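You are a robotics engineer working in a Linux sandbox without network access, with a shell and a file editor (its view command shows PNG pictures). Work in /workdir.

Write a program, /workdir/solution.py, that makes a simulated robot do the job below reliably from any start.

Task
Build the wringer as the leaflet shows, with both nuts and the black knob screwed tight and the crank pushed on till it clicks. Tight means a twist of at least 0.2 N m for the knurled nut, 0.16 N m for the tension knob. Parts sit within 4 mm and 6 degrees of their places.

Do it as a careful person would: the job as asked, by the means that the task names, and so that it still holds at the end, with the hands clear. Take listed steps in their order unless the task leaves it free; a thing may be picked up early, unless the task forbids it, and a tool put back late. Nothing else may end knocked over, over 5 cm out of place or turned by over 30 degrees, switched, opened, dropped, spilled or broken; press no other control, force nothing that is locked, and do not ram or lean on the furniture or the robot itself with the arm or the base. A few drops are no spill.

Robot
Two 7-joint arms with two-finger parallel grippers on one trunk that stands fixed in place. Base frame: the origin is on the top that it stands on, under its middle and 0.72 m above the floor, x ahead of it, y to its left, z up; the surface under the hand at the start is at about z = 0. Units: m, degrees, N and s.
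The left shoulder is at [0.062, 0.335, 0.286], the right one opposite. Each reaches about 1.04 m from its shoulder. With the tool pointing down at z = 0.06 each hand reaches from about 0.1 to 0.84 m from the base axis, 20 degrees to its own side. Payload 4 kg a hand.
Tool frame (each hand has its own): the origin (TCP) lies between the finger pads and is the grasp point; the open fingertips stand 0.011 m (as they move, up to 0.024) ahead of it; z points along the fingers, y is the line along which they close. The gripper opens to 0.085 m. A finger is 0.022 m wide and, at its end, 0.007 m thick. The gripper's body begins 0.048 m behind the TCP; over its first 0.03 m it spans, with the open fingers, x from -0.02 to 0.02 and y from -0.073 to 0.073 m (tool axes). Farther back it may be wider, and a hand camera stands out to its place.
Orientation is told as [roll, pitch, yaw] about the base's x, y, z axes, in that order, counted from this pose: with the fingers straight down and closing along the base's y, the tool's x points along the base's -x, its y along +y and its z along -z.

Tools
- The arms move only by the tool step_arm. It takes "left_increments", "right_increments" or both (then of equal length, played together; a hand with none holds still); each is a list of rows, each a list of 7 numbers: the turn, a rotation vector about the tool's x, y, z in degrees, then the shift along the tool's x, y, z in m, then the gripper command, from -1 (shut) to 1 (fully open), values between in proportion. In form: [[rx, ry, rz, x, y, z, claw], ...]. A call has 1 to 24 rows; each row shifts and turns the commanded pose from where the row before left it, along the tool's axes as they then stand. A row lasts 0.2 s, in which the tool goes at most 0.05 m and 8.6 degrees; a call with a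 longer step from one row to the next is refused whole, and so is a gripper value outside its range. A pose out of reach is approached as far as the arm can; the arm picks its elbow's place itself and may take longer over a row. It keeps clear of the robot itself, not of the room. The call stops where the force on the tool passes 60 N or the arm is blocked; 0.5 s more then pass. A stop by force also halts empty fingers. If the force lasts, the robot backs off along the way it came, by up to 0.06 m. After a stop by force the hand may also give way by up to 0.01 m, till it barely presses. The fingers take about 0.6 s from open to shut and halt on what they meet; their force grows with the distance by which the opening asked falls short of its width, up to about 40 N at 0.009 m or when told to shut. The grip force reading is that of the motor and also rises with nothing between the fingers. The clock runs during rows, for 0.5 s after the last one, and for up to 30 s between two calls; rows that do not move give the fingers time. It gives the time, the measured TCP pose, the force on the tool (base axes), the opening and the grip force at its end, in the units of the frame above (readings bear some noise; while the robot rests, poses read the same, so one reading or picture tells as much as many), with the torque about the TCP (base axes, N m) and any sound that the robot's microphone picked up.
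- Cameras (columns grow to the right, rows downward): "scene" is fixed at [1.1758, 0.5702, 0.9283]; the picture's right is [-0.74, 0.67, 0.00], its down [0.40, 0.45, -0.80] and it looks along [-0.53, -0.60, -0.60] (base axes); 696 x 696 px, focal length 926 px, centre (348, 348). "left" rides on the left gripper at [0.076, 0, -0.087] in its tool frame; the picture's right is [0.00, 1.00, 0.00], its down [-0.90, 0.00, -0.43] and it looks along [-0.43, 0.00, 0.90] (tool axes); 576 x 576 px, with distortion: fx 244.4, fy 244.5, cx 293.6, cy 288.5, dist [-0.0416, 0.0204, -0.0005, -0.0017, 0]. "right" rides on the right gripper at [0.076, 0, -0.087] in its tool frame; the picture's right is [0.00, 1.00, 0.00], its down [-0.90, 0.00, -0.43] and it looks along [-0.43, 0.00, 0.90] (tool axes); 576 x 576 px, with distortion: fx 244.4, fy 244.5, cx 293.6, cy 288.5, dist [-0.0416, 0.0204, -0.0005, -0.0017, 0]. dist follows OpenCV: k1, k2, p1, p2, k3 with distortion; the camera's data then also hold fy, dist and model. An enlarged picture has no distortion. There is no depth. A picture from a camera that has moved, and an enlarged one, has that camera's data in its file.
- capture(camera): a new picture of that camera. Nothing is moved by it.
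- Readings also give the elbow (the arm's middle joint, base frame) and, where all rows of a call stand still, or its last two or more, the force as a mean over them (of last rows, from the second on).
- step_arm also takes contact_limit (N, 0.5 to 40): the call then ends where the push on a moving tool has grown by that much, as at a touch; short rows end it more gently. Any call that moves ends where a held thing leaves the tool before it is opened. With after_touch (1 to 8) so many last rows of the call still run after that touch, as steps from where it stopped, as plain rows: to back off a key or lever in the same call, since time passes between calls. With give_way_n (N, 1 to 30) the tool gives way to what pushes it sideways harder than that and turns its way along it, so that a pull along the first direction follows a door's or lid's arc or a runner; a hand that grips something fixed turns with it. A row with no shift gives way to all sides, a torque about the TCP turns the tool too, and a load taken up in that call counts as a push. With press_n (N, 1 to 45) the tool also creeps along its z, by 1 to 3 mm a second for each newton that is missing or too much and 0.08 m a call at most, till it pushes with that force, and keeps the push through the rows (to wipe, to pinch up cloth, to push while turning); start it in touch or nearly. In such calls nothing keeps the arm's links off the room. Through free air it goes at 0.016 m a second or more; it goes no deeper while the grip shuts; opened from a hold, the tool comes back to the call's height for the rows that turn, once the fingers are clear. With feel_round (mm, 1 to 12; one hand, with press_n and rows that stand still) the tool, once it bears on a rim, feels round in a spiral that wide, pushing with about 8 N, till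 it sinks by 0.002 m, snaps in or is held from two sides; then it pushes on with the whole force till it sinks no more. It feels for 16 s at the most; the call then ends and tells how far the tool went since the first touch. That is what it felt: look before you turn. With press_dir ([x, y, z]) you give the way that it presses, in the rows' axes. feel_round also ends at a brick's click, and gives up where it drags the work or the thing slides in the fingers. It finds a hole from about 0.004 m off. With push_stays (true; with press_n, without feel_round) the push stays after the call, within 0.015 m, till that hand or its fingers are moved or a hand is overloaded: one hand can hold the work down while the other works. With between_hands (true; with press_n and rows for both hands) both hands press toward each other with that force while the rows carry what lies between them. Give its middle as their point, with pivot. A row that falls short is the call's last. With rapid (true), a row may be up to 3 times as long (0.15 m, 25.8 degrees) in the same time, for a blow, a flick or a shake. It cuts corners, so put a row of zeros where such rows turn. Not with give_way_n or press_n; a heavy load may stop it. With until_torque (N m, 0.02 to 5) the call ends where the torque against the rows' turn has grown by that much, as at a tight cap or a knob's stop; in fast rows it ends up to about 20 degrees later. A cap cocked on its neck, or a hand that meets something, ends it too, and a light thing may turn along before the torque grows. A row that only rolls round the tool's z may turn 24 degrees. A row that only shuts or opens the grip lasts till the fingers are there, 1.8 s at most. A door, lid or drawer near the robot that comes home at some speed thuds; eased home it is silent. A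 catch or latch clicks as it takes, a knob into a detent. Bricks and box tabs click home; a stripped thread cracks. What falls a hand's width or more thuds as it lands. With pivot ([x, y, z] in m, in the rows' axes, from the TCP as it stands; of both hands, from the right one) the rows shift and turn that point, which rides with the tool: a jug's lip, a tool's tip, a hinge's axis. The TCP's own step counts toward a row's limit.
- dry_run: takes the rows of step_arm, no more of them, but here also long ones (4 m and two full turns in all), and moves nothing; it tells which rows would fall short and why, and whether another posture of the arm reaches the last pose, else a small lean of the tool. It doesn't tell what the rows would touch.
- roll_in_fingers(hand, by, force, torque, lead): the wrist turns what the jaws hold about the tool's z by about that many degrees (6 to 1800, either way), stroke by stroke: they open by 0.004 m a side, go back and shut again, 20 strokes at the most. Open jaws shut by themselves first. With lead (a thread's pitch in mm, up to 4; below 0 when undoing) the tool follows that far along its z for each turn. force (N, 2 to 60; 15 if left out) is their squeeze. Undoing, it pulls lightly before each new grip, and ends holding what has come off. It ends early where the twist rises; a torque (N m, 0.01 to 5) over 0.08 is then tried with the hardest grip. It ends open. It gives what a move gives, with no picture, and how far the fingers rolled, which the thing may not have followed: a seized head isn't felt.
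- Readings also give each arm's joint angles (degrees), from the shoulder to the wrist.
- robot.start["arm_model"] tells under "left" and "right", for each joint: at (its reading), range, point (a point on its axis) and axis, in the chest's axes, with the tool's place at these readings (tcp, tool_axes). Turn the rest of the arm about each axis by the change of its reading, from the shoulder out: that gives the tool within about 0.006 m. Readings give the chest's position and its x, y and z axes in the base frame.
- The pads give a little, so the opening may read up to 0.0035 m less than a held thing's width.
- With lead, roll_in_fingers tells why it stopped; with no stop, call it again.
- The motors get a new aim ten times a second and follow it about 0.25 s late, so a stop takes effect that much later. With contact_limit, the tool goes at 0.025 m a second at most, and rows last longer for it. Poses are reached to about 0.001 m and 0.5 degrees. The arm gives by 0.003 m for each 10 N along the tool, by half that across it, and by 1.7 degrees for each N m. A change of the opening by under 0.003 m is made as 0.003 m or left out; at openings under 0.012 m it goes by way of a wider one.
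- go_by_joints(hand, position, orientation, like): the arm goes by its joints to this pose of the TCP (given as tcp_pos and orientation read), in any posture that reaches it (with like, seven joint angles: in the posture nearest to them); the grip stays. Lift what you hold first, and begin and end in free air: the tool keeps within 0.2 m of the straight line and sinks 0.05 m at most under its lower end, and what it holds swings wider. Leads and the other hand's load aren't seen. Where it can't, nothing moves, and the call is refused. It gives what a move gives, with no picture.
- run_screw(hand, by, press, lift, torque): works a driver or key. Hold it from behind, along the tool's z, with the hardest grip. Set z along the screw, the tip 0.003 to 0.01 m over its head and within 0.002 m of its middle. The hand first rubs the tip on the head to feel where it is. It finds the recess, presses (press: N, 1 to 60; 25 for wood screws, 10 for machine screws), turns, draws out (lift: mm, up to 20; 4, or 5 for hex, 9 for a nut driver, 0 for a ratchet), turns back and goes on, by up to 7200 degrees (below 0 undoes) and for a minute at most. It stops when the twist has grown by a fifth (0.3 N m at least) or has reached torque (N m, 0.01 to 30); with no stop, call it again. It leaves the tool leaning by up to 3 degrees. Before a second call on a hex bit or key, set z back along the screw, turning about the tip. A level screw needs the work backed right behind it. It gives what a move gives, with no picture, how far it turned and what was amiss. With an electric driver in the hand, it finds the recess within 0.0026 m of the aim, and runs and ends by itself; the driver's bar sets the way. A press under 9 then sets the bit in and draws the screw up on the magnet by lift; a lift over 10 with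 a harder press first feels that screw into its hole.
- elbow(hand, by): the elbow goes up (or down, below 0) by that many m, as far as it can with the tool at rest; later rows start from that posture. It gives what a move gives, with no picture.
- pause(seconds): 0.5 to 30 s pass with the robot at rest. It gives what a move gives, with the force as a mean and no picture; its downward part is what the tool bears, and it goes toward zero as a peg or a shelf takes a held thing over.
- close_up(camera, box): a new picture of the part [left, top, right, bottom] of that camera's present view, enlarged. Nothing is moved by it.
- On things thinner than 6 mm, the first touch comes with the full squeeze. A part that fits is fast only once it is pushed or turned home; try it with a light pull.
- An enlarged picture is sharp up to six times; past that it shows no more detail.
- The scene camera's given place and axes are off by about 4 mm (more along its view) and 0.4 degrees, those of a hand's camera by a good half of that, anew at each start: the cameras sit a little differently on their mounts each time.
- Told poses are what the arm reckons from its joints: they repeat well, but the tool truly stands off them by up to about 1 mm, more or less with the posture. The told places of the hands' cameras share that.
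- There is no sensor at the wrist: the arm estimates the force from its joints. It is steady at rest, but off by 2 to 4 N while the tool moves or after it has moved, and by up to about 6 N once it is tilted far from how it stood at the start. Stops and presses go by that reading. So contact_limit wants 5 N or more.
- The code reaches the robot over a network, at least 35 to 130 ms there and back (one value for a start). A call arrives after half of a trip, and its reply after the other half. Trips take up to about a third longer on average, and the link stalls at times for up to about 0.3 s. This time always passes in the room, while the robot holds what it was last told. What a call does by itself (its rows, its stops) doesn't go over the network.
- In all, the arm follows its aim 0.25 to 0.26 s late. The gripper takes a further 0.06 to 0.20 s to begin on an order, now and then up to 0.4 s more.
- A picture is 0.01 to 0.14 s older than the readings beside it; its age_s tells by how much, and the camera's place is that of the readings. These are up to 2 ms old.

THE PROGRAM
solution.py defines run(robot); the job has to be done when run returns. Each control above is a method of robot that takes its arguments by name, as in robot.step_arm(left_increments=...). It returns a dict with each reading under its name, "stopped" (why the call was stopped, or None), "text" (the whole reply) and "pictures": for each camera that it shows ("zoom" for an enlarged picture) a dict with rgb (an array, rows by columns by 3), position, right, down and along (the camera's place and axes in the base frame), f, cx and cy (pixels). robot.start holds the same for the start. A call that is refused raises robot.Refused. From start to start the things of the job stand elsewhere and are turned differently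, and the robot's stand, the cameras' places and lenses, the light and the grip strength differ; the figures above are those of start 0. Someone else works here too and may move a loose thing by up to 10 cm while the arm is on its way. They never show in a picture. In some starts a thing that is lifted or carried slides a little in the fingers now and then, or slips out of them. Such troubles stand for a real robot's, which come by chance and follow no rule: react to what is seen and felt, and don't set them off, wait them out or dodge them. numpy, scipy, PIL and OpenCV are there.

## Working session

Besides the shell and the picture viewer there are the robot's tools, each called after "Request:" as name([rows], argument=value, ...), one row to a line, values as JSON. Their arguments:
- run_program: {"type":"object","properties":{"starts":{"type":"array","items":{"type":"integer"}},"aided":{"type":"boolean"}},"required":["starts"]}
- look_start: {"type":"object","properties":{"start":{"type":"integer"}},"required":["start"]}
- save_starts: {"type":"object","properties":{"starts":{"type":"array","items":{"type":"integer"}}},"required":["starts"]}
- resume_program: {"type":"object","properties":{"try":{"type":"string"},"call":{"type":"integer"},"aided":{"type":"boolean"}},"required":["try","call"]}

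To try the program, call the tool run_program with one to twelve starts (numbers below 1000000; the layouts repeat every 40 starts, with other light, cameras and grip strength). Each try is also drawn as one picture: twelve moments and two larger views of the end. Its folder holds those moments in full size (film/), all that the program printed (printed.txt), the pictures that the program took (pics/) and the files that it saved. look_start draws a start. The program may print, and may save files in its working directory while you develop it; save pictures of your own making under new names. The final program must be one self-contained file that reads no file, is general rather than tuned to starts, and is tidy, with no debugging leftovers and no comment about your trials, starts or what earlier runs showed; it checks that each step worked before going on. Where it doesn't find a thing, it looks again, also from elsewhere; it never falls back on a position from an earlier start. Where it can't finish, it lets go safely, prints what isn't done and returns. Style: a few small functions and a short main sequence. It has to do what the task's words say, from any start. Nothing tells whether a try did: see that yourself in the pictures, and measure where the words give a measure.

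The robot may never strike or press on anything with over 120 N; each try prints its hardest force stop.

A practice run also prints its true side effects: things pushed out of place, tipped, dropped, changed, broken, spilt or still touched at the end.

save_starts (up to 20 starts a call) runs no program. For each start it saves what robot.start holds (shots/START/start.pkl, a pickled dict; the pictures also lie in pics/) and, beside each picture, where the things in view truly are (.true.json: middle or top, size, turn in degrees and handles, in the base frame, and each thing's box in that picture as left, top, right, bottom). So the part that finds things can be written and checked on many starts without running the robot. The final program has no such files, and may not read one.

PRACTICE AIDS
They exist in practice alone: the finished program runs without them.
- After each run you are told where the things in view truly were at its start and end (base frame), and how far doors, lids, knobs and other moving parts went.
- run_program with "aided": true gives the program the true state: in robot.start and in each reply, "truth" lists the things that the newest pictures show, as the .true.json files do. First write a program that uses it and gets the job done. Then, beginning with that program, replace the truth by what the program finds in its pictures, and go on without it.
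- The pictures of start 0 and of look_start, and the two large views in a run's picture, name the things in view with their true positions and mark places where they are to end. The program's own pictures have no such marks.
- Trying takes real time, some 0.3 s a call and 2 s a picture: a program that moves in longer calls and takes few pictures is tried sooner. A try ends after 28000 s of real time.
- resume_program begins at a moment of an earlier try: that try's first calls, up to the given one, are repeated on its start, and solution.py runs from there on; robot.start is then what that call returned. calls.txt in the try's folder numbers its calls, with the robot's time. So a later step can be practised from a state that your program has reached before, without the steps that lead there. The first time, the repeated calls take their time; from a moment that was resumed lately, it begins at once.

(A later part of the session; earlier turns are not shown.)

```bash
cd /workdir && cat src/30_gripper.py src/35_leaflet.py src/40_views.py
```

```text
# ---------------------------------------------------------------- the robot's own build

DOWN = pose(axes=np.diag([-1.0, 1.0, -1.0]))
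SHOULDER = np.array([60, 330, 285.8])
UPPER_ARM, FOREARM, WRIST_TO_TCP = 420.8, 314.4, 309.5
FULLY_OPEN = 85


def fingertip(opening):
    """How far the fingertips stand ahead of the TCP."""
    return np.sqrt(57.5 ** 2 - (opening / 2 - 5.7) ** 2) - 33


class PadEdges:
    """The edges of the finger pads that the hand's own camera always sees."""

    middle = np.zeros(3)

    def __init__(self, opening):
        lines = np.array([((11, 1.5, -36), (11, 1.5, -6)), ((11, 6.6, -36), (11, 6.6, -6)), ((11, 2.3, -37.4), (11, 6, -37.4)),
                          ((10.3, 1, -2.4), (10.3, 6, -2.4)), ((-11, 0, -34), (-11, 0, -7)), ((-5, 0, 0), (5, 0, 0))])
        lines = np.vstack([(lines + (0, opening / 2, fingertip(opening))) * (1, s, 1) for s in SIDES])
        self.points = np.vstack([np.linspace(a, b, 12) for a, b in lines])
        self.tangents = np.repeat(unit(lines[:, 1] - lines[:, 0]), 12, axis=0)

    def edges_from(self, *_):
        return self.points, self.tangents, np.ones(len(self.points), bool)


@lru_cache(None)
def fingers(opening):
    """Pads, links and palm in the tool's frame."""
    y, tip, knee = opening / 2, fingertip(opening), -60.5 - 0.325 * opening
    links = ((8, [(y + 7, tip - 2), (y + 15, tip - 10), (y + 17, tip - 38), (y + 3, tip - 38)]),
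             (13.5, [(y + 16, tip - 30), (y + 32, tip - 47), (68, knee), (62, knee - 7), (28, -90), (y + 3, tip - 38)]),
             (19.5, [(y + 2, tip - 42), (y + 12, tip - 42), (20, -82), (6, -74)]))
    pad = ((11, tip - 37.5), (11, tip - 3), (8, tip))
    pads = [np.array([(t * x, s * a, z) for t in SIDES for x, z in pad for a in (y, y + 7)]) for s in SIDES]
    pieces = [np.array([(t * x, s * a, b) for t in SIDES for a, b in outline]) for x, outline in links for s in SIDES]
    return Shape(pads + pieces + [box((-20, 20), (-25, 25), (-97, -50))], spacing=4)


WRIST = Shape([rod([(-78, 30), (-97, 38), (-142, 38)], sides=12), rod([(-142, 47), (-340, 47)], sides=12),
               box((-57, -30), (-22, 22), (-117, -78)), box((35, 100), (-14, 14), (-118, -76)),
               box((35, 82), (-47, 47), (-162, -138))], spacing=10)


def wrapped(degrees):
    return (degrees + 180) % 360 - 180


def wrist_from_shoulder(tool, side):
    return tool[:3, 3] - WRIST_TO_TCP * tool[:3, 2] - SHOULDER * (1, side, 1)


def posture(tool, side):
    """Joint angles for a pose with the elbow up and the wrist bent down, or None where the arm has no reach to spare."""
    wrist = wrist_from_shoulder(tool, side)
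    span = np.linalg.norm(wrist)
    from_trunk = np.hypot(wrist[0] + 20, max(wrist[2], 0)) if side * wrist[1] < -150 else np.inf
    if not 252 < span < 722 or from_trunk < 170:
        return None
    bend = np.degrees(np.arccos((span ** 2 - UPPER_ARM ** 2 - FOREARM ** 2) / (2 * UPPER_ARM * FOREARM)))
    lean = angle(wrist, Z) - np.degrees(np.arccos((span ** 2 + UPPER_ARM ** 2 - FOREARM ** 2) / (2 * UPPER_ARM * span)))
    bearing = np.degrees(np.arctan2(wrist[1], wrist[0]))
    rest = (turn(Z, bearing) @ turn(Y, lean + bend))[:3, :3].T @ tool[:3, :3] * (-1, -1, 1)
    swivel = np.degrees(np.arctan2(rest[1, 2], rest[0, 2]))
    rest = turn(Z, -swivel)[:3, :3] @ rest
    nod, roll = np.degrees(np.arctan2((rest[0, 2], rest[1, 0]), (rest[2, 2], rest[1, 1])))
    roll = wrapped(roll + swivel) - swivel
    if not 18 < nod < 110 or abs(swivel) > 115 or max(abs(roll), abs(roll + swivel)) > 160:
        return None
    return np.array([-side * bearing, lean, 0, bend, side * swivel, nod, side * roll])

# ---------------------------------------------------------------- the leaflet's steps, and the grips that serve them

NEAR_UPRIGHT = range(-30, 31, 10)


@dataclass(eq=False)
class Grip:
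    at: np.ndarray
    width: float
    cost: float


def pinches(centre, across, width, depth, tilts, cost=0.0, lead=0.0, aside=0.0):
    """Grips across a direction with the fingertips so deep past a centre; lead moves them toward the camera's side."""
    ahead = -X if across[2] else -Z
    return [Grip(pose(centre, np.c_[np.cross(s * across, ahead), s * across, ahead]) @ shift(lead) @ turn(Y, s * tilt)
                 @ shift(aside, 0, depth - fingertip(width)), width, cost) for tilt in tilts for s in SIDES]


def all_round(centre, across, width, depth, cost=0.0):
    """Grips from every side; the diagonal ones, which can turn a part over, also set off so as to clear the table."""
    diagonal = [pinches(centre, across, width, depth, (-135, -45, 45, 135), cost + 1.5, aside=aside) for aside in (-7, 7)]
    return sum(diagonal, pinches(centre, across, width, depth, [*range(-180, 180, 15), -5, 5], cost))


def along(height, width, depth, lead=0):
    """Grips across a long part: best deep and at its middle, else shallow or toward an end."""
    return [grip for y, off in ((0, 0), (-30, 2), (30, 2), (-60, 4), (60, 4)) for less, shallow in ((0, 0), (3.5, 1))
            for grip in pinches((0, y, height), X, width, depth - less, NEAR_UPRIGHT, off + shallow, lead)]


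def side_on(grips, centre):
    """Grips, dearer where the hand's camera would look down the part's axis and so not see how it leans."""
    return [replace(grip, cost=grip.cost + 8 * (angle(apply(grip.at, (76, 0, -87)) - centre, Z) < 30)) for grip in grips]


def slanted(grips, degrees, corner):
    """Grips rolled about one long edge of a plate, so that they pinch it from corner to corner."""
    return [Grip(shift(*corner) @ turn(Y, degrees) @ shift(*-np.array(corner)) @ grip.at, grip.width, grip.cost) for grip in grips]


@dataclass(eq=False)
class Step:
    """A part's seats in the frame, how long its way in is, the poses (leeway) in which it may be let go there,
    the tip of a fitted part that it goes onto, the pitch of its thread, how far off its seat it may be seen,
    and the poses on the kit board's rack, if it has to be taken from there."""

    kind: Kind
    seats: list
    entry: float
    grips: list
    leeway: list = field(default_factory=lambda: [np.eye(4)])
    lean: float = 32
    way: np.ndarray = field(default_factory=lambda: -Z)
    onto: tuple = None
    pitch: float = 0.0
    slack: float = 3.8
    rack: list = ()


def pair(x, z):
    return [shift(x, -125, z), shift(-x, 125, z)]


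ROLLED = [turn(Y, tilt) for tilt in (0, -8, 8, 15)]
LEAFLET = [
    Step(KINDS["drip pan"], [shift(z=25)], 5, along(14, 58, 7), [np.eye(4), shift(z=3.5) @ turn(Y, 7), shift(z=6.5) @ turn(Y, 13)]),
    Step(KINDS["fork"], pair(0, 79), 120, all_round((0, 0, 55), Y, 22, 3.5) + all_round((0, 0, 45), X, 42, 5, 1), lean=20),
    Step(KINDS["drive roller"], [shift(z=94)], 111, along(0, 42, 10), ROLLED),
    Step(KINDS["pressure roller"], [shift(z=136)], 69, along(0, 42, 10), ROLLED),
    Step(KINDS["block"], pair(0, 141.3), 58, all_round((0, 0, 16), Y, 22, 5) + all_round((0, 0, 11), X, 42, 4, 1), lean=20),
    Step(KINDS["buffer"], pair(0, 163), 36, pinches((0, 0, 8), Y, 22, 4, NEAR_UPRIGHT) + all_round((0, 0, 8), Y, 22, 2, 1)
         + pinches((0, 0, 8), Z, 16, 1, (0,), 2), lean=20, onto=("block", (0, 0, 45))),
    Step(KINDS["bar"], [shift(z=179)], 20, along(4, 26, 6, 20)),
    Step(KINDS["bridge"], [shift(z=199)], 26, along(7, 60, 7, 20)),
    Step(KINDS["nut"], pair(23, 219), 6, pinches((0, 0, 10), Y, 27, 4, NEAR_UPRIGHT) + all_round((0, 0, 10), Y, 27, 2.5, 0.7)
         + pinches((0, 0, 7.5), Z, 15, 1, (0,), 2), turns(Z, 24), lean=50, pitch=1),
    Step(KINDS["knob"], [shift(z=196.5)], 17, side_on(all_round((0, 0, 38), X, 35, 5) + all_round((0, 0, 38), Y, 38, 5, 1), 38 * Z)
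         + [grip for across in (X, Y) for grip in pinches((0, 0, 11), across, 7, 5, (-105, -90, -75, 75, 90, 105), 4)],
         turns(Z, 24), lean=50, pitch=1.25),
    Step(KINDS["feed board"], [shift(62, 0, 101)], 9, slanted(pinches((0.35, 0, 8), X, 46.7, 5, (-15, 0, 15), 0, 18), 10, (-23, 0, 8))
         + along(4, 46, 6), [shift(z=6) @ turn(Y, 16)], rack=[shift(85, -293, 17) @ turn(Z, s * 90) for s in SIDES]),
    Step(KINDS["crank"], [shift(0, 142, 94)], 17, pinches((0, 13, 0), X, 21, 10, range(-45, -14, 5)) + all_round((0, 54, -58.4), Z, 21, 3, 1),
         lean=50, way=-Y, onto=("drive roller", (0, 159, 0)), slack=15),
]

# ---------------------------------------------------------------- pictures, and shapes fitted to their edges

TILE = 576
SWELL = 0.2  # how far blur may push a whole outline in or out
BOARD_SPOTS = np.array([(x, y, 9) for x in range(-65, 240, 12) for y in range(-420, 425, 12) if abs(y) > 155], float)


def camera_pose(picture):
    axes = Rotation.from_matrix(np.c_[picture["right"], picture["down"], picture["along"]]).as_matrix()
    return pose(1000 * np.array(picture["position"]), axes)


class View:
    """Enlarged pictures from one spot, joined into one, with the camera and the hand that took them."""

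    def __init__(self, tiles, mount, correction, opening):
        self.camera, self.tool = camera_pose(tiles[-1]) @ correction, camera_pose(tiles[-1]) @ inverse(mount)
        self.eye, self.f, self.blockers = self.camera[:3, 3], tiles[-1]["f"], [(fingers(opening), self.tool)]
        centres = np.array([(t["cx"] - 0.5, t["cy"] - 0.5) for t in tiles])
        scales = np.array([self.f / t["f"] for t in tiles])
        self.centre = centres[0] * scales[0]
        self.size = np.rint(self.centre - centres[-1] + TILE).astype(int)
        self.projection = np.c_[self.f * np.eye(3, 2), (*self.centre, 1)] @ inverse(self.camera)[:3]
        ramp = np.minimum(np.arange(1, TILE + 1), np.arange(TILE, 0, -1)).astype(np.float32)
        fade, total = np.outer(ramp, ramp)[..., None], 1e-3
        for tile, centre, scale in zip(tiles, centres, scales):
            placing = np.c_[scale * np.eye(2), self.centre - scale * centre]
            total = total + cv2.warpAffine(np.dstack([tile["rgb"] * fade / 255, fade]), placing, self.size.tolist())
        self.rgb = total[..., :3] / total[..., 3:]
        self.lab = cv2.GaussianBlur(cv2.cvtColor(self.rgb, cv2.COLOR_RGB2Lab) * np.float32((1, 1.5, 1.5)), (0, 0), 0.8)

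    def project(self, points):
        if not points.size:
            return points[..., :2]
        return cv2.perspectiveTransform(points.reshape(1, -1, 3), self.projection).reshape(*points.shape[:-1], 2)

    def sample(self, image, points):
        return cv2.remap(image, self.project(np.float32(points)), None, cv2.INTER_NEAREST)

    def scale(self, points):
        """Pixels to the millimetre at these points."""
        return self.f / np.maximum((points - self.eye) @ self.camera[:3, 2], 1)

    def shows(self, points, others=()):
        pixels = self.project(points)
        shown = ((pixels > 4) & (pixels < self.size - 5)).all(1) & (self.scale(points) < self.f / 10)
        for shape, at in [*self.blockers, *others]:
            shown[shown] = ~shape.hides(apply(inverse(at), points[shown]), apply(inverse(at), self.eye), 0.2)
        return shown

    def edges(self, shape, at, others=(), most=900):
        """A shape's visible edge points, their outward normals in the picture, and which are outline."""
        points, tangents, outline = shape.edges_from(apply(inverse(at), self.eye), most)
        points, tangents = apply(at, points), tangents @ at[:3, :3].T
        along = self.project(points + tangents) - self.project(points)
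        shown = self.shows(points, others) & (np.linalg.norm(along, axis=1) > 0.25 * self.scale(points))
        return points[shown], unit(along[shown, ::-1] * (-1, 1)), outline[shown]

    def nearest_edges(self, points, normals, reach):
        """How far along each normal the likeliest edge lies (mm), and how clear it is (0 to 1)."""
        scale = self.scale(points)[:, None]
        reach = np.maximum(reach * scale, 2)
        steps = np.arange(-int(reach.max()) - 2, int(reach.max()) + 3)
        line = self.project(points)[:, None] + steps[:, None] * normals[:, None]
        beside = normals[:, None, ::-1] * (2, -2)
        profile = sum(cv2.remap(self.lab, np.float32(line + k * beside), None, cv2.INTER_LINEAR, borderMode=cv2.BORDER_REPLICATE)
                      for k in (-1, 0, 1)) / 3
        slope = np.linalg.norm(profile[:, 2:] - profile[:, :-2], axis=2) / 2
        before, here, after = slope[:, :-2], slope[:, 1:-1], slope[:, 2:]
        offset = steps[2:-2] + 0.5 * (before - after) / np.minimum(before - 2 * here + after, -1e-6)
        clarity = np.clip((here - 0.7) / 3, 0, 1) * ((here > before) & (here >= after) & (np.abs(offset) < reach))
        best = (np.arange(len(points)), (clarity * np.minimum(here, 8) ** 0.3 * np.exp(-1.5 * (offset / reach) ** 2)).argmax(1))
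        return np.where(clarity[best] > 0, offset[best] / scale[:, 0], 0), clarity[best]

    def tint(self, colour, board, explained):
        """Where the picture has a colour, leaving out things that are known to have it."""
        logs = np.log(cv2.GaussianBlur(self.rgb, (0, 0), 1.2) + 0.02)
        white = np.log((0.8, 0.75, 0.67))
        if board is not None:
            spots = apply(board, BOARD_SPOTS)
            spots = spots[self.shows(spots)]
            white = np.median(self.sample(logs, spots[None])[0], axis=0) if len(spots) > 30 else white
        tones = cv2.transform(logs - np.float32(white), np.array([(1, -1, 0), (0, -1, 1), (1 / 3, 1 / 3, 1 / 3)]))
        mask = cv2.inRange(tones, *np.transpose(colour))
        for shape, at in explained:
            for piece in shape.pieces:
                outline = cv2.convexHull(np.int32(np.clip(self.project(apply(at, piece)), -9999, 9999)))
                cv2.polylines(cv2.fillConvexPoly(mask, outline, 0), [outline], True, 0, 5)
        return np.float32(mask) / 255

    def pulls(self, points, normals):
        """How far each edge moves along its normal for a shift of its point."""
        slant = ((self.project(points) - self.centre) * normals).sum(1) / self.f
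        return np.c_[normals, -slant] @ self.camera[:3, :3].T


def refine(shape, start, views, spread, reach, others=(), axes=np.eye(3)):
    """Move a shape till its edges lie on those in the views; spread tells how far it may shift along and turn about the axes."""
    pivot = pose(apply(start, shape.middle), axes)
    stiffness = np.diag(1 / np.square([*spread, SWELL]))
    step, at = np.zeros(6), start
    for window in np.geomspace(reach, min(reach, 0.7), 2 + int(2.5 * np.log2(1 + reach))):
        rows, offsets, weights = [], [], []
        for view in views:
            points, normals, outline = view.edges(shape, at, others)
            if len(points):
                offset, clarity = view.nearest_edges(points, normals, window)
                pull = view.pulls(points, normals) @ axes
                rows.append(np.c_[pull, np.radians(np.cross(apply(inverse(pivot), points) - step[:3], pull)), outline])
                offsets.append(offset)
                weights.append(clarity * min(1, 60 / len(points)) / (0.15 + 0.4 / view.scale(points)) ** 2)
        if not rows:
            break
        rows, offsets, weights, change = np.vstack(rows), np.hstack(offsets), np.hstack(weights), np.zeros(7)
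        for tolerance in (window, window / 2, window / 3):
            weighted = rows.T * weights / (1 + ((offsets - rows @ change) / tolerance) ** 2) ** 2
            change = np.linalg.solve(weighted @ rows + stiffness, weighted @ offsets - stiffness @ np.r_[step, 0])
        step = step + change[:6]
        at = pivot @ twist(step) @ inverse(pivot) @ start
    return at


def support(shape, at, views, others=()):
    """The share of a shape's visible edges that the views show where they should be, and how much edge that is."""
    found, total = 0.0, 1.0
    for view in views:
        points, normals, outline = view.edges(shape, at, others)
        if len(points):
            offset, clarity = view.nearest_edges(points, normals, 1.2)
            sector = np.int32(np.arctan2(*normals.T) * 4 / np.pi + 4.5) % 8
            weight = np.where(outline, 1, 0.5) / np.sqrt(np.bincount(sector)[sector] + 3)
            found += weight @ (np.sqrt(clarity) * np.exp(-0.5 * (offset / (0.3 + 0.6 / view.scale(points))) ** 2))
            total += weight.sum()
    return found / total, total


def camera_correction(view, opening):
    """How a hand's camera truly sits, told by where it sees the pads; None if it doesn't see them well."""
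    pads, view.blockers = PadEdges(opening), []
    for offset in sorted(itertools.product((-3.5, 0, 3.5), (-3.5, 0, 3.5), (-7, -3.5, 0, 3.5, 7)), key=np.linalg.norm):
        seen = refine(pads, view.tool @ shift(*offset), [view], (9, 9, 9, 0.1, 0.1, 0.1), 2.5, axes=view.tool[:3, :3])
        if support(pads, seen, [view])[0] > 0.75:
            return inverse(view.camera) @ view.tool @ inverse(seen) @ view.camera
    return None
```

```bash
cd /workdir && cat src/45_search.py src/50_arm.py
```

```text
# ---------------------------------------------------------------- finding parts

LOOSELY = (7, 7, 7, 14, 14, 14)
FLOORS = (0, 9)  # the heights of the table and of the kit board


def lowest(shape, at):
    return apply(at, shape.corners)[:, 2].min()


def laid(kind, rest, floor):
    """Where a part's anchor lies from its origin, and how high the origin is, when it rests on a floor."""
    return apply(rest, kind.shape.pieces[0].mean(0)), floor - lowest(kind.shape, rest)


def colour_patches(kind, views, tints, middle, reach, floor):
    """Groups of spots over the bench, the clearest first, where a part's colour stands out."""
    step = np.clip(kind.shape.radius / 22, 2.2, 6)
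    line = np.arange(-reach, reach, step)
    anchor, height = laid(kind, kind.rests[0][0], floor)
    grid = np.stack(np.meshgrid(middle[0] + line, middle[1] + line, anchor[2] + height), -1)[:, :, 0]
    share = np.mean([view.sample(tint, grid) for view, tint in zip(views, tints)], axis=0)
    near, far = (cv2.GaussianBlur(share, (0, 0), kind.girth / step * k) for k in (0.2, 0.9))
    count, labels = cv2.connectedComponents(np.uint8(near - far > 0.1))
    patches = [p for p in (labels == i for i in range(1, count)) if p.sum() * step ** 2 > 0.2 * kind.girth * kind.shape.radius]
    patches.sort(key=lambda p: -(near - far)[p].max())
    return [grid[p][::1 + p.sum() // 500] for p in patches[:6]]


def outline_scores(kind, view, layers, at, moves):
    """How well a part's edges part its colour from the surroundings, for each of the shifts from a pose."""
    points, normals, outline = view.edges(kind.shape, at, most=100)
    if len(points) < 8:
        return np.zeros(len(moves))
    across = np.clip(kind.shape.radius / 35, 1.4, 4) * normals @ view.camera[:3, :2].T
    shifts = np.tile(np.float32(moves), len(points))
    inner, outer = (view.sample(layers, (shifts + np.float32(points + s * across).ravel()).reshape(len(moves), -1, 3)) for s in (-1, 1))
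    contrast = np.minimum(cv2.transform(cv2.absdiff(inner, outer), np.array([(1, 1, 1, 0)]) / 15), 1)
    return (contrast * (0.5 + inner[..., 3]) - 0.4 * outline * outer[..., 3]).mean(1) - 0.4


def rough_poses(kind, views, tints, spots, floors):
    """The likeliest poses over these spots, a few for each way that the part may rest."""
    sight = unit(np.mean([view.eye for view in views], axis=0) - spots.mean(0))
    poses, layers = [], [np.dstack([view.lab, tint]) for view, tint in zip(views, tints)]
    for group in kind.rests:
        ranked = []
        for rest, floor in itertools.product(group, floors):
            anchor, height = laid(kind, rest, floor)
            places = spots + sight * (anchor[2] + height - spots[0, 2]) / sight[2] - anchor
            at = pose(places.mean(0)) @ rest
            score = sum(outline_scores(kind, *seen, at, places - at[:3, 3]) for seen in zip(views, layers))
            ranked.append((score.max(), pose(places[score.argmax()]) @ rest))
        poses += sorted(ranked, key=lambda r: -r[0])[:max(2, 6 // len(kind.rests))]
    best = max(score for score, _ in poses)
    return [at for score, at in poses if score > max(0.45 * best, 0.05)]


@dataclass
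class Fit:
    at: np.ndarray
    share: float
    amount: float

    @property
    def merit(self):
        return (self.share - 0.35) * np.sqrt(self.amount)

    @property
    def evidence(self):
        return self.share * self.amount


def fit(shape, start, views, others, spread=LOOSELY, axes=np.eye(3)):
    at = refine(shape, start, views, spread, min(np.clip(shape.radius / 18, 3, 7), 1.5 * max(spread[:3])), others, axes)
    return Fit(at, *support(shape, at, views, others))


def best(fits):
    return max(fits, key=lambda f: f.merit, default=None)


def shaken(shape, found, views, others, spread=LOOSELY, axes=None):
    """A doubtful fit tried anew from poses round it, for as long as that helps."""
    while found.share < 0.7:
        pivot = pose(apply(found.at, shape.middle), found.at[:3, :3] if axes is None else axes)
        squares = np.square(apply(inverse(pivot) @ found.at, shape.corners)).max(0)
        strides = np.minimum(spread, np.r_[9, 9, 9, 1200 / np.sqrt(squares.sum() - squares)])
        starts = [pivot @ twist(s * step) @ inverse(pivot) @ found.at for step in np.diag(strides) for s in SIDES if step.sum() > 1.6]
        other = best(fit(shape, start, views, others, spread, pivot[:3, :3]) for start in starts)
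        if other.merit < found.merit + 0.1:
            break
        found = other
    return found


def turned_round(shape, found, views, others):
    """The best of a fit and those with the part turned end for end or, if it is small, upside down."""
    turnings = [(0 * X, Z), (shape.middle, Z)]
    if shape.radius < 50:
        turnings += itertools.product((shape.middle, shape.pieces[0].mean(0)), (X, Y))
    fits = [found] + [fit(shape, found.at @ pose(centre) @ turn(axis, 180) @ pose(-centre), views, others) for centre, axis in turnings]
    return max(fits, key=lambda f: f.merit - 0.1 * min(5, *np.abs(lowest(shape, f.at) - np.array(FLOORS))))


def settled(kind, found, views, others):
    """The fit with the part lying square on one of its sides, if the views bear that out as well."""
    at = max((found.at @ twin for twin in kind.twins), key=lambda at: np.abs(at[2, :3]).max())
    upward = np.abs(at[2, :3]).argmax()
    pivot = pose(apply(at, kind.shape.middle))
    square = pivot @ swing(at[:3, upward] * np.sign(at[2, upward]), Z) @ inverse(pivot) @ at
    square = fit(kind.shape, square, views, others, (7, 7, 7, 0.02, 0.02, 14))
    return square if square.share > found.share - 0.03 and square.merit > 0.85 * found.merit else found


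def polished(kind, found, views, others):
    return settled(kind, turned_round(kind.shape, shaken(kind.shape, found, views, others), views, others), views, others)


def coloured_share(shape, at, views, tints, others):
    """How much of the inside of a shape's outline has the right colour."""
    samples = []
    for view, tint in zip(views, tints):
        points, normals, outline = view.edges(shape, at, others, 200)
        if outline.any():
            inside = points - np.clip(shape.radius / 25, 1.5, 4) * normals @ view.camera[:3, :2].T
            samples += [view.sample(tint, inside[None, outline]).mean()]
    return np.mean(samples or [0])


def find(kind, views, middle, reach, board, others, explained, floors=FLOORS):
    """The best fit for a part of this kind within reach of a spot, or None."""
    tints, fits = [view.tint(kind.colour, board, explained) for view in views], []

    def plausible(found):
        return -8 < lowest(kind.shape, found.at) - floors[0] < 34 and coloured_share(kind.shape, found.at, views, tints, others) > 0.15

    levels = (floors[0] + 11,) if kind.shape.radius > 90 else floors
    for spots in colour_patches(kind, views, tints, middle, reach, levels[:2][-1]):
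        fits += filter(plausible, [fit(kind.shape, at, views, others) for at in rough_poses(kind, views, tints, spots, levels)])
        if fits and best(fits).share > 0.7:
            break
    if not fits:
        return None
    found = polished(kind, best(fits), views, others)
    return found if plausible(found) and found.merit > 0.9 else None

# ---------------------------------------------------------------- moving a hand

ROW_SHIFT, ROW_TURN, MOST_ROWS = 45, 8, 24
HEADROOM, ALOFT = 30, 380
PARKED = {"left": shift(300, 520, ALOFT) @ turn(Z, 180) @ DOWN, "right": shift(480, -450, ALOFT + 20) @ turn(Z, 180) @ DOWN}


class Mishap(Exception):
    """Something went otherwise than planned."""


def between(start, goal, pace=ROW_SHIFT):
    """Poses a row apart on the straight way to the goal."""
    step = untwist(inverse(start) @ goal)
    count = int(max(np.linalg.norm(step[:3]) / pace, np.linalg.norm(step[3:]) / ROW_TURN)) + 1
    return [start @ twist(step * (i + 1) / count) for i in range(count)]


def coordinates(tool, side, roll=0.0):
    """Position, lean and heading of a pose; on the way between two such the wrist doesn't wind past its stop."""
    lean, wrist = swing(-Z, tool[:3, 2]), wrist_from_shoulder(tool, side)
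    ahead = (inverse(lean) @ tool)[:3, 0]
    bearing, expected = np.degrees(np.arctan2((ahead[1], wrist[1]), (ahead[0], wrist[0]))) - (0, roll)
    return np.r_[tool[:3, 3], untwist(lean)[3:], expected + wrapped(bearing - expected)]


def pose_at(place):
    return twist(place[:6]) @ turn(Z, place[6] + 180) @ DOWN


def arched(line, points, bodies):
    """The corners of the lowest arch over a line of coordinates on which the hand's points clear all bodies."""
    corners = [apply(at, shape.corners) for shape, at in bodies]
    low, high = np.array([c.min(0) for c in corners]) - HEADROOM, np.array([c.max(0) for c in corners]) + HEADROOM
    lifts = []
    for place in line:
        moved = apply(pose_at(place), points)[:, None]
        over = ((moved > low) & (moved < high))[..., :2].all(2)
        lifts.append(max(0, (over * (high - moved)[..., 2]).max()))
    tops = [0]
    while tops[-1] < len(line) - 1:
        last = tops[-1]
        tops.append(max(range(len(line) - 1, last, -1), key=lambda i: (lifts[i] - lifts[last]) / (i - last)))
    return [line[i] + lifts[i] * np.eye(7)[2] for i in tops]


class Hand:
    def __init__(self, robot, name):
        self.robot, self.name, self.side = robot, name, 1 if name == "left" else -1
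        self.reply, self.command, self.load = robot.start, FULLY_OPEN, None
        self.lost, self.clicked, self.barred = False, False, []
        picture = robot.start["pictures"][name]
        self.f, self.centre = picture["f"], (picture["cx"], picture["cy"])
        self.mount, self.correction = inverse(self.pose) @ camera_pose(picture), np.eye(4)

    def reading(self, name):
        return np.array(self.reply[f"{self.name}_{name}"])

    @property
    def pose(self):
        axes = Rotation.from_euler("xyz", self.reading("orientation"), degrees=True).as_matrix()
        return pose(1000 * self.reading("tcp_pos"), axes) @ DOWN

    @property
    def opening(self):
        return 1000 * self.reading("grip_width")

    def call(self, control, **arguments):
        """Use a control of the robot; tells why it was stopped, if it was."""
        try:
            self.reply = getattr(self.robot, control)(**arguments)
        except self.robot.Refused as refusal:
            raise Mishap(f"the robot refused ({refusal})") from refusal
        self.clicked |= "snap" in str(self.reply.get("heard"))
        self.lost = bool(self.load) and (self.opening < self.command + 1.5 or "left the tool" in (self.reply["stopped"] or ""))
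        if self.lost:
            raise Mishap(f"the {self.load.kind.name} slipped out")
        return self.reply["stopped"]

    def follow(self, poses, **options):
        """Go through the poses, a row for each; False if the arm was stopped or fell short on the way."""
        poses = [row for a, b in zip([self.pose, *poses], poses) for row in between(a, b)]
        steps = [untwist(inverse(a) @ b) for a, b in zip([self.pose, *poses], poses)]
        rows = [np.r_[step[3:], step[:3] / 1000, 2 * self.command / FULLY_OPEN - 1].tolist() for step in steps]
        return not any(self.call("step_arm", **{f"{self.name}_increments": rows[first:first + MOST_ROWS]}, **options)
                       or "out of reach" in self.reply["text"] for first in range(0, len(rows), MOST_ROWS))

    def move(self, goal, pace=ROW_SHIFT, **options):
        return self.follow(between(self.pose, goal, pace), **options)

    def grip(self, opening):
        self.command = float(np.clip(opening, 0, FULLY_OPEN))
        self.follow([self.pose])

    def is_near(self, goal, distance, degrees):
        return close(self.pose, goal, distance, degrees)

    def joints_for(self, tool):
        """The posture for a pose; None if it is out of reach or the arm has fallen short of such a pose before."""
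        return None if any(close(tool, other, 90, 30) for other in self.barred) else posture(tool, self.side)

    def swing_to(self, goal):
        """Go by the joints, into the posture with the elbow up."""
        orientation = Rotation.from_matrix((goal @ DOWN)[:3, :3]).as_euler("xyz", degrees=True)
        self.call("go_by_joints", hand=self.name, position=(goal[:3, 3] / 1000).tolist(), orientation=orientation.tolist(),
                  like=posture(goal, self.side).tolist())

    def route(self, goal, bodies):
        """Poses a row apart that lead up, over the bodies and down to the goal."""
        points = np.vstack([fingers(round(self.opening)).skin[::9], WRIST.corners]
                           + ([apply(self.load.at, self.load.kind.shape.skin[::5])] if self.load else []))
        start = coordinates(self.pose, self.side, self.side * self.reading("joint angles")[6])
        end = coordinates(goal, self.side)
        arch = arched(np.linspace(start, end, 25), points, bodies)
        corners, poses = [start, arch[0], *arch, arch[-1], end, end], []
        for a, b in zip(corners, corners[1:]):
            count = int(max(np.linalg.norm((b - a)[:3]) / ROW_SHIFT, (np.linalg.norm((b - a)[3:6]) + abs(b - a)[6]) / ROW_TURN)) + 1
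            poses += [pose_at(place) for place in np.linspace(a, b, count + 1)[1:]]
        return poses

    def is_wound(self):
        """Whether the wrist has flipped over, which leaves it little room to turn."""
        joints = self.reading("joint angles")
        return joints[5] < 0 or abs(joints[4]) > 145

    def park(self, bodies):
        """Go up and aside, and take the resting posture there."""
        for _ in range(3):
            if self.follow(self.route(PARKED[self.name], bodies)):
                break
        if self.pose[2, 3] > ALOFT - 80:
            self.swing_to(PARKED[self.name])

    def travel(self, goal, bodies):
        for attempt in range(3):
            if attempt == 2 or self.is_wound():
                self.park(bodies)
            if not self.follow(self.route(goal, bodies)) and self.reply["stopped"]:
                raise Mishap(f"the {self.name} arm was stopped on its way")
            joints = posture(self.pose, self.side)
            if joints is not None and 1000 * self.reading("elbow")[2] < SHOULDER[2] + UPPER_ARM * np.cos(np.radians(joints[1])) - 40:
                self.call("elbow", hand=self.name, by=0.3)
            if self.is_near(goal, 12, 4) and (attempt or not self.is_wound()):
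                return
        self.barred.append(goal)
        raise Mishap(f"the {self.name} arm fell short")

    def look(self, points):
        """An enlarged view of these points through the hand's camera."""
        seen = apply(inverse(self.pose @ self.mount @ self.correction), points)
        pixels = np.clip(self.f * seen[:, :2] / np.maximum(seen[:, 2:], 20) + self.centre, 0, TILE)
        span = int(np.clip(np.ptp(pixels, axis=0).max() + 8, TILE / 6, TILE))
        corner = np.clip((pixels.min(0) + pixels.max(0) - span) / 2, 0, TILE - span).astype(int)
        size = span if span < 260 else span // 2 + 4
        offsets = sorted({0, span - size})
        tiles = [self.robot.close_up(camera=self.name, box=np.r_[corner + (u, v), corner + (u, v) + size].tolist())["pictures"]["zoom"]
                 for v in offsets for u in offsets]
        return View(tiles, self.mount, self.correction, round(self.opening))

    def viewpoint(self, target, height, aside):
        """A pose in reach from which the camera faces the target."""
        outward = unit((target - SHOULDER * (1, self.side, 1)) * (1, 1, 0))
        for back in sorted(range(-200, 600, 20), key=abs):
            eye = target * (1, 1, 0) + height * Z + aside * np.cross(Z, outward) - back * outward
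            tool = shift(*eye) @ swing((-0.09, 0, -1), target - eye) @ turn(Z, 180) @ DOWN @ shift(*-self.mount[:3, 3])
            if self.joints_for(tool) is not None:
                return tool
        raise Mishap("there is no place to look from")

    def calibrate(self):
        """Find how the camera truly sits on the hand; False if its pads don't show well enough here."""
        view = self.look(apply(self.pose, PadEdges(self.opening).points))
        correction = camera_correction(view, self.opening)
        if correction is not None:
            self.correction = self.correction @ correction
        return correction is not None
```

```bash
cd /workdir && cat src/55_bench.py src/60_plan.py
```

```text
# ---------------------------------------------------------------- what stands where

KEEP_OUT = Shape([box((-400, -125), (-640, 60), (0, 330)), box((-400, 400), (-700, -610), (0, 900))], spacing=40)
FRAME_SPOTS = ((420, -305, 0), (420, -50, 0), (420, -560, 0), (420, 200, 0))
SURE, LIKELY = 0.6, 0.45
PLATE_TOP, BRIDGE_TOP = 23.5, 213


class Bench:
    """The kit board, the frame, the loose parts (base frame) and the fitted ones (the frame's own frame)."""

    def __init__(self):
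        self.board = self.frame = None
        self.loose, self.fitted, self.last_seen = [], [], {}

    def parts(self, without=None):
        placed = [(part.kind, self.frame @ part.at) for part in self.fitted if part is not without]
        return [(KINDS["frame"], self.frame)] + placed + [(part.kind, part.at) for part in self.loose if part is not without]

    def standing(self, without=None):
        """The shape and pose of all that stands above the kit board."""
        return [(shape, self.board) for shape in (STAND, CRADLE, RACKS)] + [(kind.shape, at) for kind, at in self.parts(without)]

    def bodies(self, without=None):
        return [(BOARD, np.eye(4))] if self.board is None else [(BOARD, self.board)] + self.standing(without)

    def missing(self):
        needed = {step.kind: len(step.seats) for step in LEAFLET}
        return [kind for kind in KINDS.values() for _ in range(needed.get(kind, 0) - sum(p.kind is kind for p in self.loose + self.fitted))]

    def forget(self, part):
        self.loose.remove(part)
        self.last_seen[part.kind] = apply(part.at, part.kind.shape.middle)

    def search(self, kind, views, middle, reach, without=None):
        explained = [(other.shape, at) for other, at in self.parts(without) if other.colour == kind.colour]
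        floors = (BRIDGE_TOP,) if middle[2] >= BRIDGE_TOP else (*FLOORS, PLATE_TOP) if kind in self.last_seen else FLOORS
        return find(kind, views, middle, reach, self.board, self.standing(without), explained, floors)


def two_views(hand, bench, spot, height, reach, asides=(-70, 70)):
    views = []
    for aside in sorted(asides, key=lambda a: np.linalg.norm((hand.viewpoint(spot, height, a) - hand.pose)[:3, 3])):
        hand.travel(hand.viewpoint(spot, height, aside), bench.bodies())
        views.append(hand.look(spot + box((-reach, reach), (-reach, reach), (0, 40))))
    return views


def find_frame(hand, bench):
    """Look over the bench till the frame is found; returns the views that show it."""
    calibrated = False
    for height, spot in itertools.product((480, 410), np.array(FRAME_SPOTS, float)):
        hand.swing_to(hand.viewpoint(spot, height, -70))
        calibrated = calibrated or hand.calibrate()
        views = two_views(hand, bench, spot, height, 330)
        found = find(KINDS["frame"], views, spot, 260, None, [], [])
        if calibrated and found and found.share > LIKELY + 0.07:
            bench.frame = bench.board = level(found.at)
            return views
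    raise Mishap("the frame is nowhere to be seen")


def note_parts(bench, kinds, views, spot, reach, least):
    for kind in kinds:
        found = bench.search(kind, views, spot, reach)
        if found and found.share > least:
            bench.loose.append(Part(kind, found.at))


def take_stock(hand, bench):
    """Find the frame, then each part, first at the end of the kit board where its kind is laid out."""
    views = {MIDDLE: find_frame(hand, bench)}
    for zone in (MIDDLE, RIGHT_END, LEFT_END):
        spot = apply(bench.board, zone)
        views[zone] = views.get(zone) or two_views(hand, bench, spot, 410, 200)
        note_parts(bench, [kind for kind in bench.missing() if kind.zone == zone], views[zone], spot, 260, LIKELY)
    for zone in views:
        note_parts(bench, [kind for kind in bench.missing() if kind.zone != zone], views[zone], apply(bench.board, zone), 260, SURE)


def look_for(hand, bench, kind):
    """Search for a part, first where it was last, then all over the bench from ever other places."""
    zones = [apply(bench.board, zone) for zone in dict.fromkeys((kind.zone, MIDDLE, LEFT_END, RIGHT_END))]
    spots = [(zone, 410, 240) for zone in zones]
    spots += [(zone + (x, y, 0), 290, 170) for zone in zones for x in (90, -90) for y in (100, -100)]
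    if kind in bench.last_seen:
        fallen = [(bench.last_seen[kind] * (1, 1, 0), 410, 200)]
        if any(part.kind.name == "bridge" for part in bench.fitted):
            fallen.append((bench.frame[:3, 3] * (1, 1, 0) + BRIDGE_TOP * Z, 490, 140))
        spots = sorted(fallen, key=lambda spot: np.linalg.norm(spot[0] - bench.last_seen[kind])) + spots
    for spot, height, reach in spots:
        note_parts(bench, [k for k in bench.missing() if k is kind], two_views(hand, bench, spot, height, reach), spot, reach + 20, LIKELY)
        if kind not in bench.missing():
            return
    raise Mishap(f"no {kind.name} is to be seen")

# ---------------------------------------------------------------- choosing a grip

STAND_OFF, HOVER, RELEASE = 70, 22, 8
MOST_LEAN, RELAY, TOO_DEAR = 58, 10, 40


@dataclass
class Plan:
    """Grip the part, taken as its twin, with the fingers so wide, and bring it to the goal (in the frame's own frame)."""

    cost: float
    part: Part = None
    grip: Grip = None
    twin: np.ndarray = None
    opening: float = 0.0
    goal: np.ndarray = None
    seats: bool = False

    @property
    def tool(self):
        return self.part.at @ self.twin @ self.grip.at


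def gap(shape, at, other, other_at):
    """How near the edges of one shape come to another, up to 20 mm."""
    points = apply(inverse(other_at) @ at, shape.skin)
    points = points[((points > other.corners.min(0) - 20) & (points < other.corners.max(0) + 20)).all(1)]
    return min(other.distance(points).min(), 20) if len(points) else 20


def clearance(tool, opening, bodies):
    """How near the hand comes to the table or to any of the bodies."""
    least = 20
    for shape in (fingers(round(opening)), WRIST):
        middle = apply(tool, shape.middle)
        near = [(other, at) for other, at in bodies if other.distance(apply(inverse(at), middle[None]))[0] < shape.radius + 20]
        least = min(least, lowest(shape, tool),
                    *(gap(shape, tool, other, at) for other, at in near), *(gap(other, at, shape, tool) for other, at in near))
    return least


def crowding(stations, bodies):
    """The cost of passing close to things at these (pose, opening) stations."""
    least = 20
    for tool, opening in stations:
        least = min(least, clearance(tool, opening, bodies))
        if least < -2:
            return np.inf
    return (max(0, 4 - least) / 2) ** 2


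def lean(tool):
    return np.degrees(np.arccos(np.clip(-tool[..., 2, 2], -1, 1)))


def strain(tools, hand):
    """The cost for the arm of the first pose, provided that it reaches them all."""
    postures = [hand.joints_for(tool) for tool in tools]
    if any(joints is None for joints in postures):
        return np.inf
    bend, roll = postures[0][3], abs(postures[0][6]) / 130
    return 0.1 + (lean(tools[0]) / 20) ** 2 + roll ** 4 + 0.1 * roll + (max(0, bend - 130) / 7) ** 2


def cheapest(options, rest_of_cost):
    """The (cost, item) that costs least, from (least possible cost, item) options; the rest is worked out only as needed."""
    chosen = (np.inf, None)
    for least, item in sorted(options, key=lambda option: option[0]):
        if least >= min(chosen[0], TOO_DEAR):
            break
        cost = least + rest_of_cost(item)
        chosen = (cost, item) if cost < chosen[0] else chosen
    return chosen


def way_to_take(kind, at, grip, bodies, hand):
    """The cost of closing a grip on a part that lies at a pose, and the twin and opening to do it with."""
    def cost_of(option):
        tool, opening = at @ option[0] @ grip.at, option[1]
        return crowding([(tool, opening)] + [(tool @ shift(z=-back), opening) for back in (15, 40, STAND_OFF)], bodies + [(kind.shape, at)]) \
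            + crowding([(tool, grip.width), (shift(z=30) @ tool, grip.width), (shift(z=90) @ tool, grip.width)], bodies)

    options = []
    for twin in kind.twins:
        tool = at @ twin @ grip.at
        if lean(tool) < MOST_LEAN:
            cost = strain([tool, tool @ shift(z=-STAND_OFF), shift(z=60) @ tool], hand)
            options += [(cost + extra, (twin, min(grip.width + room, FULLY_OPEN))) for room, extra in ((17, 0), (9, 0.7))]
    return cheapest(options, cost_of)


def way_to_leave(goals, grip, way, entry, most_lean, bodies, hand):
    """The cost of bringing a gripped part in along its way to the best of the goals, and which of them that is."""
    def cost_of(index):
        tool = goals[index] @ grip.at
        coming = [(pose(-way * rise) @ tool, grip.width) for rise in np.arange(0, entry + HOVER, 20)]
        return crowding([(tool @ shift(z=-back), grip.width + RELEASE) for back in (0, 15, 40)] + coming, bodies)

    tools = [goal @ grip.at for goal in goals]
    return cheapest([(strain([tool, pose(-way * (entry + HOVER)) @ tool], hand), index)
                     for index, tool in enumerate(tools) if lean(tool) < most_lean], cost_of)


def obstacles(bench, without):
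    return bench.bodies(without) + [(KEEP_OUT, bench.board)]


def free_spot(bench, part, hand):
    """A spot on the kit board with room round it, in easy reach."""
    spots = apply(bench.board, [(x, y, 9) for x in range(-30, 210, 15) for y in range(-385, 390, 15)])
    taken = np.vstack([apply(at, shape.skin[::3])[:, :2] for shape, at in bench.standing(part)])
    room = cKDTree(taken).query(spots[:, :2])[0]
    from_frame = np.linalg.norm(spots - bench.frame[:3, 3], axis=1)
    span = np.linalg.norm((spots - SHOULDER * (1, hand.side, 1))[:, :2], axis=1)
    merit = np.minimum(room, part.kind.shape.radius + 45) + np.minimum(from_frame, 270) / 2 - np.abs(span - 520) / 12
    return spots[np.where(room > min(part.kind.shape.radius + 12, room.max() - 1), merit, -np.inf).argmax()]


def lying_places(bench, part, ups, hand):
    """The poses, all round, in which a part can lie at a free spot with one of these directions upward."""
    shape, spot = part.kind.shape, free_spot(bench, part, hand)
    places = [pose(spot - apply(rest, shape.middle) * (1, 1, 0) - Z * lowest(shape, rest)) @ rest for rest in sum(resting(*ups, step=30), [])]
    return [at for at in places if all(min(gap(shape, at, *other), gap(*other, shape, at)) > 3 for other in bench.standing(part))]


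def cheapest_path(costs, weigh):
    """The nodes on the way from the first node to the last; costs holds hopes, which weigh(a, b) corrects as needed."""
    weighed = set()
    while True:
        totals, before = dijkstra(costs, indices=0, return_predecessors=True)
        path = [len(costs) - 1]
        while path[0] > 0:
            path.insert(0, before[path[0]])
        if path[0] < 0:
            return np.inf, []
        fresh = [edge for edge in zip(path, path[1:]) if edge not in weighed]
        if not fresh:
            return totals[-1], path
        weighed.add(fresh[0])
        costs[fresh[0]] = weigh(*fresh[0])


def plan_step(bench, step, seat, part, hand):
    """The first move of the easiest series that brings a part to its seat, if need be by laying it down in between."""
    kind, bodies = part.kind, obstacles(bench, part)
    ups = [*kind.ups] + [part.at[2, :3]] * all(angle(up, part.at[2, :3]) > 10 for up in kind.ups)
    places = [part.at] + lying_places(bench, part, ups, hand) + [bench.board @ at for at in step.rack]
    nodes, choices = [*places, *step.grips, None], {}
    ends = {index: ([at], -Z, 0, MOST_LEAN, RELAY) for index, at in enumerate(places) if index}
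    ends[len(nodes) - 1] = ([bench.frame @ seat @ leeway for leeway in step.leeway], bench.frame[:3, :3] @ step.way, step.entry, step.lean, 0)

    def hope(poses, most_lean):
        leans = lean(np.array(poses)[:, None] @ np.array([grip.at for grip in step.grips])).min(0)
        return np.where(leans < most_lean, (leans / 20) ** 2 + 0.5, np.inf)

    def weigh(a, b):
        if a < len(places):
            cost, choices[a, b] = way_to_take(kind, nodes[a], nodes[b], bodies, hand)
            return cost + nodes[b].cost
        goals, way, entry, most_lean, extra = ends[b]
        cost, choices[a, b] = way_to_leave(goals, nodes[a], way, entry, most_lean, bodies, hand)
        return cost + extra

    costs, grips = np.full((len(nodes), len(nodes)), np.inf), slice(len(places), -1)
    for index, at in enumerate(places):
        costs[index, grips] = hope(at @ np.array(kind.twins), MOST_LEAN) + [grip.cost for grip in step.grips]
    for index, (goals, _, _, most_lean, extra) in ends.items():
        costs[grips, index] = hope(goals, most_lean) + extra
    cost, path = cheapest_path(costs, weigh)
    if not path:
        return Plan(cost)
    goal = ends[path[2]][0][choices[path[1], path[2]]]
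    return Plan(cost, part, nodes[path[1]], *choices[0, path[1]], inverse(bench.frame) @ goal, len(path) == 3)
```

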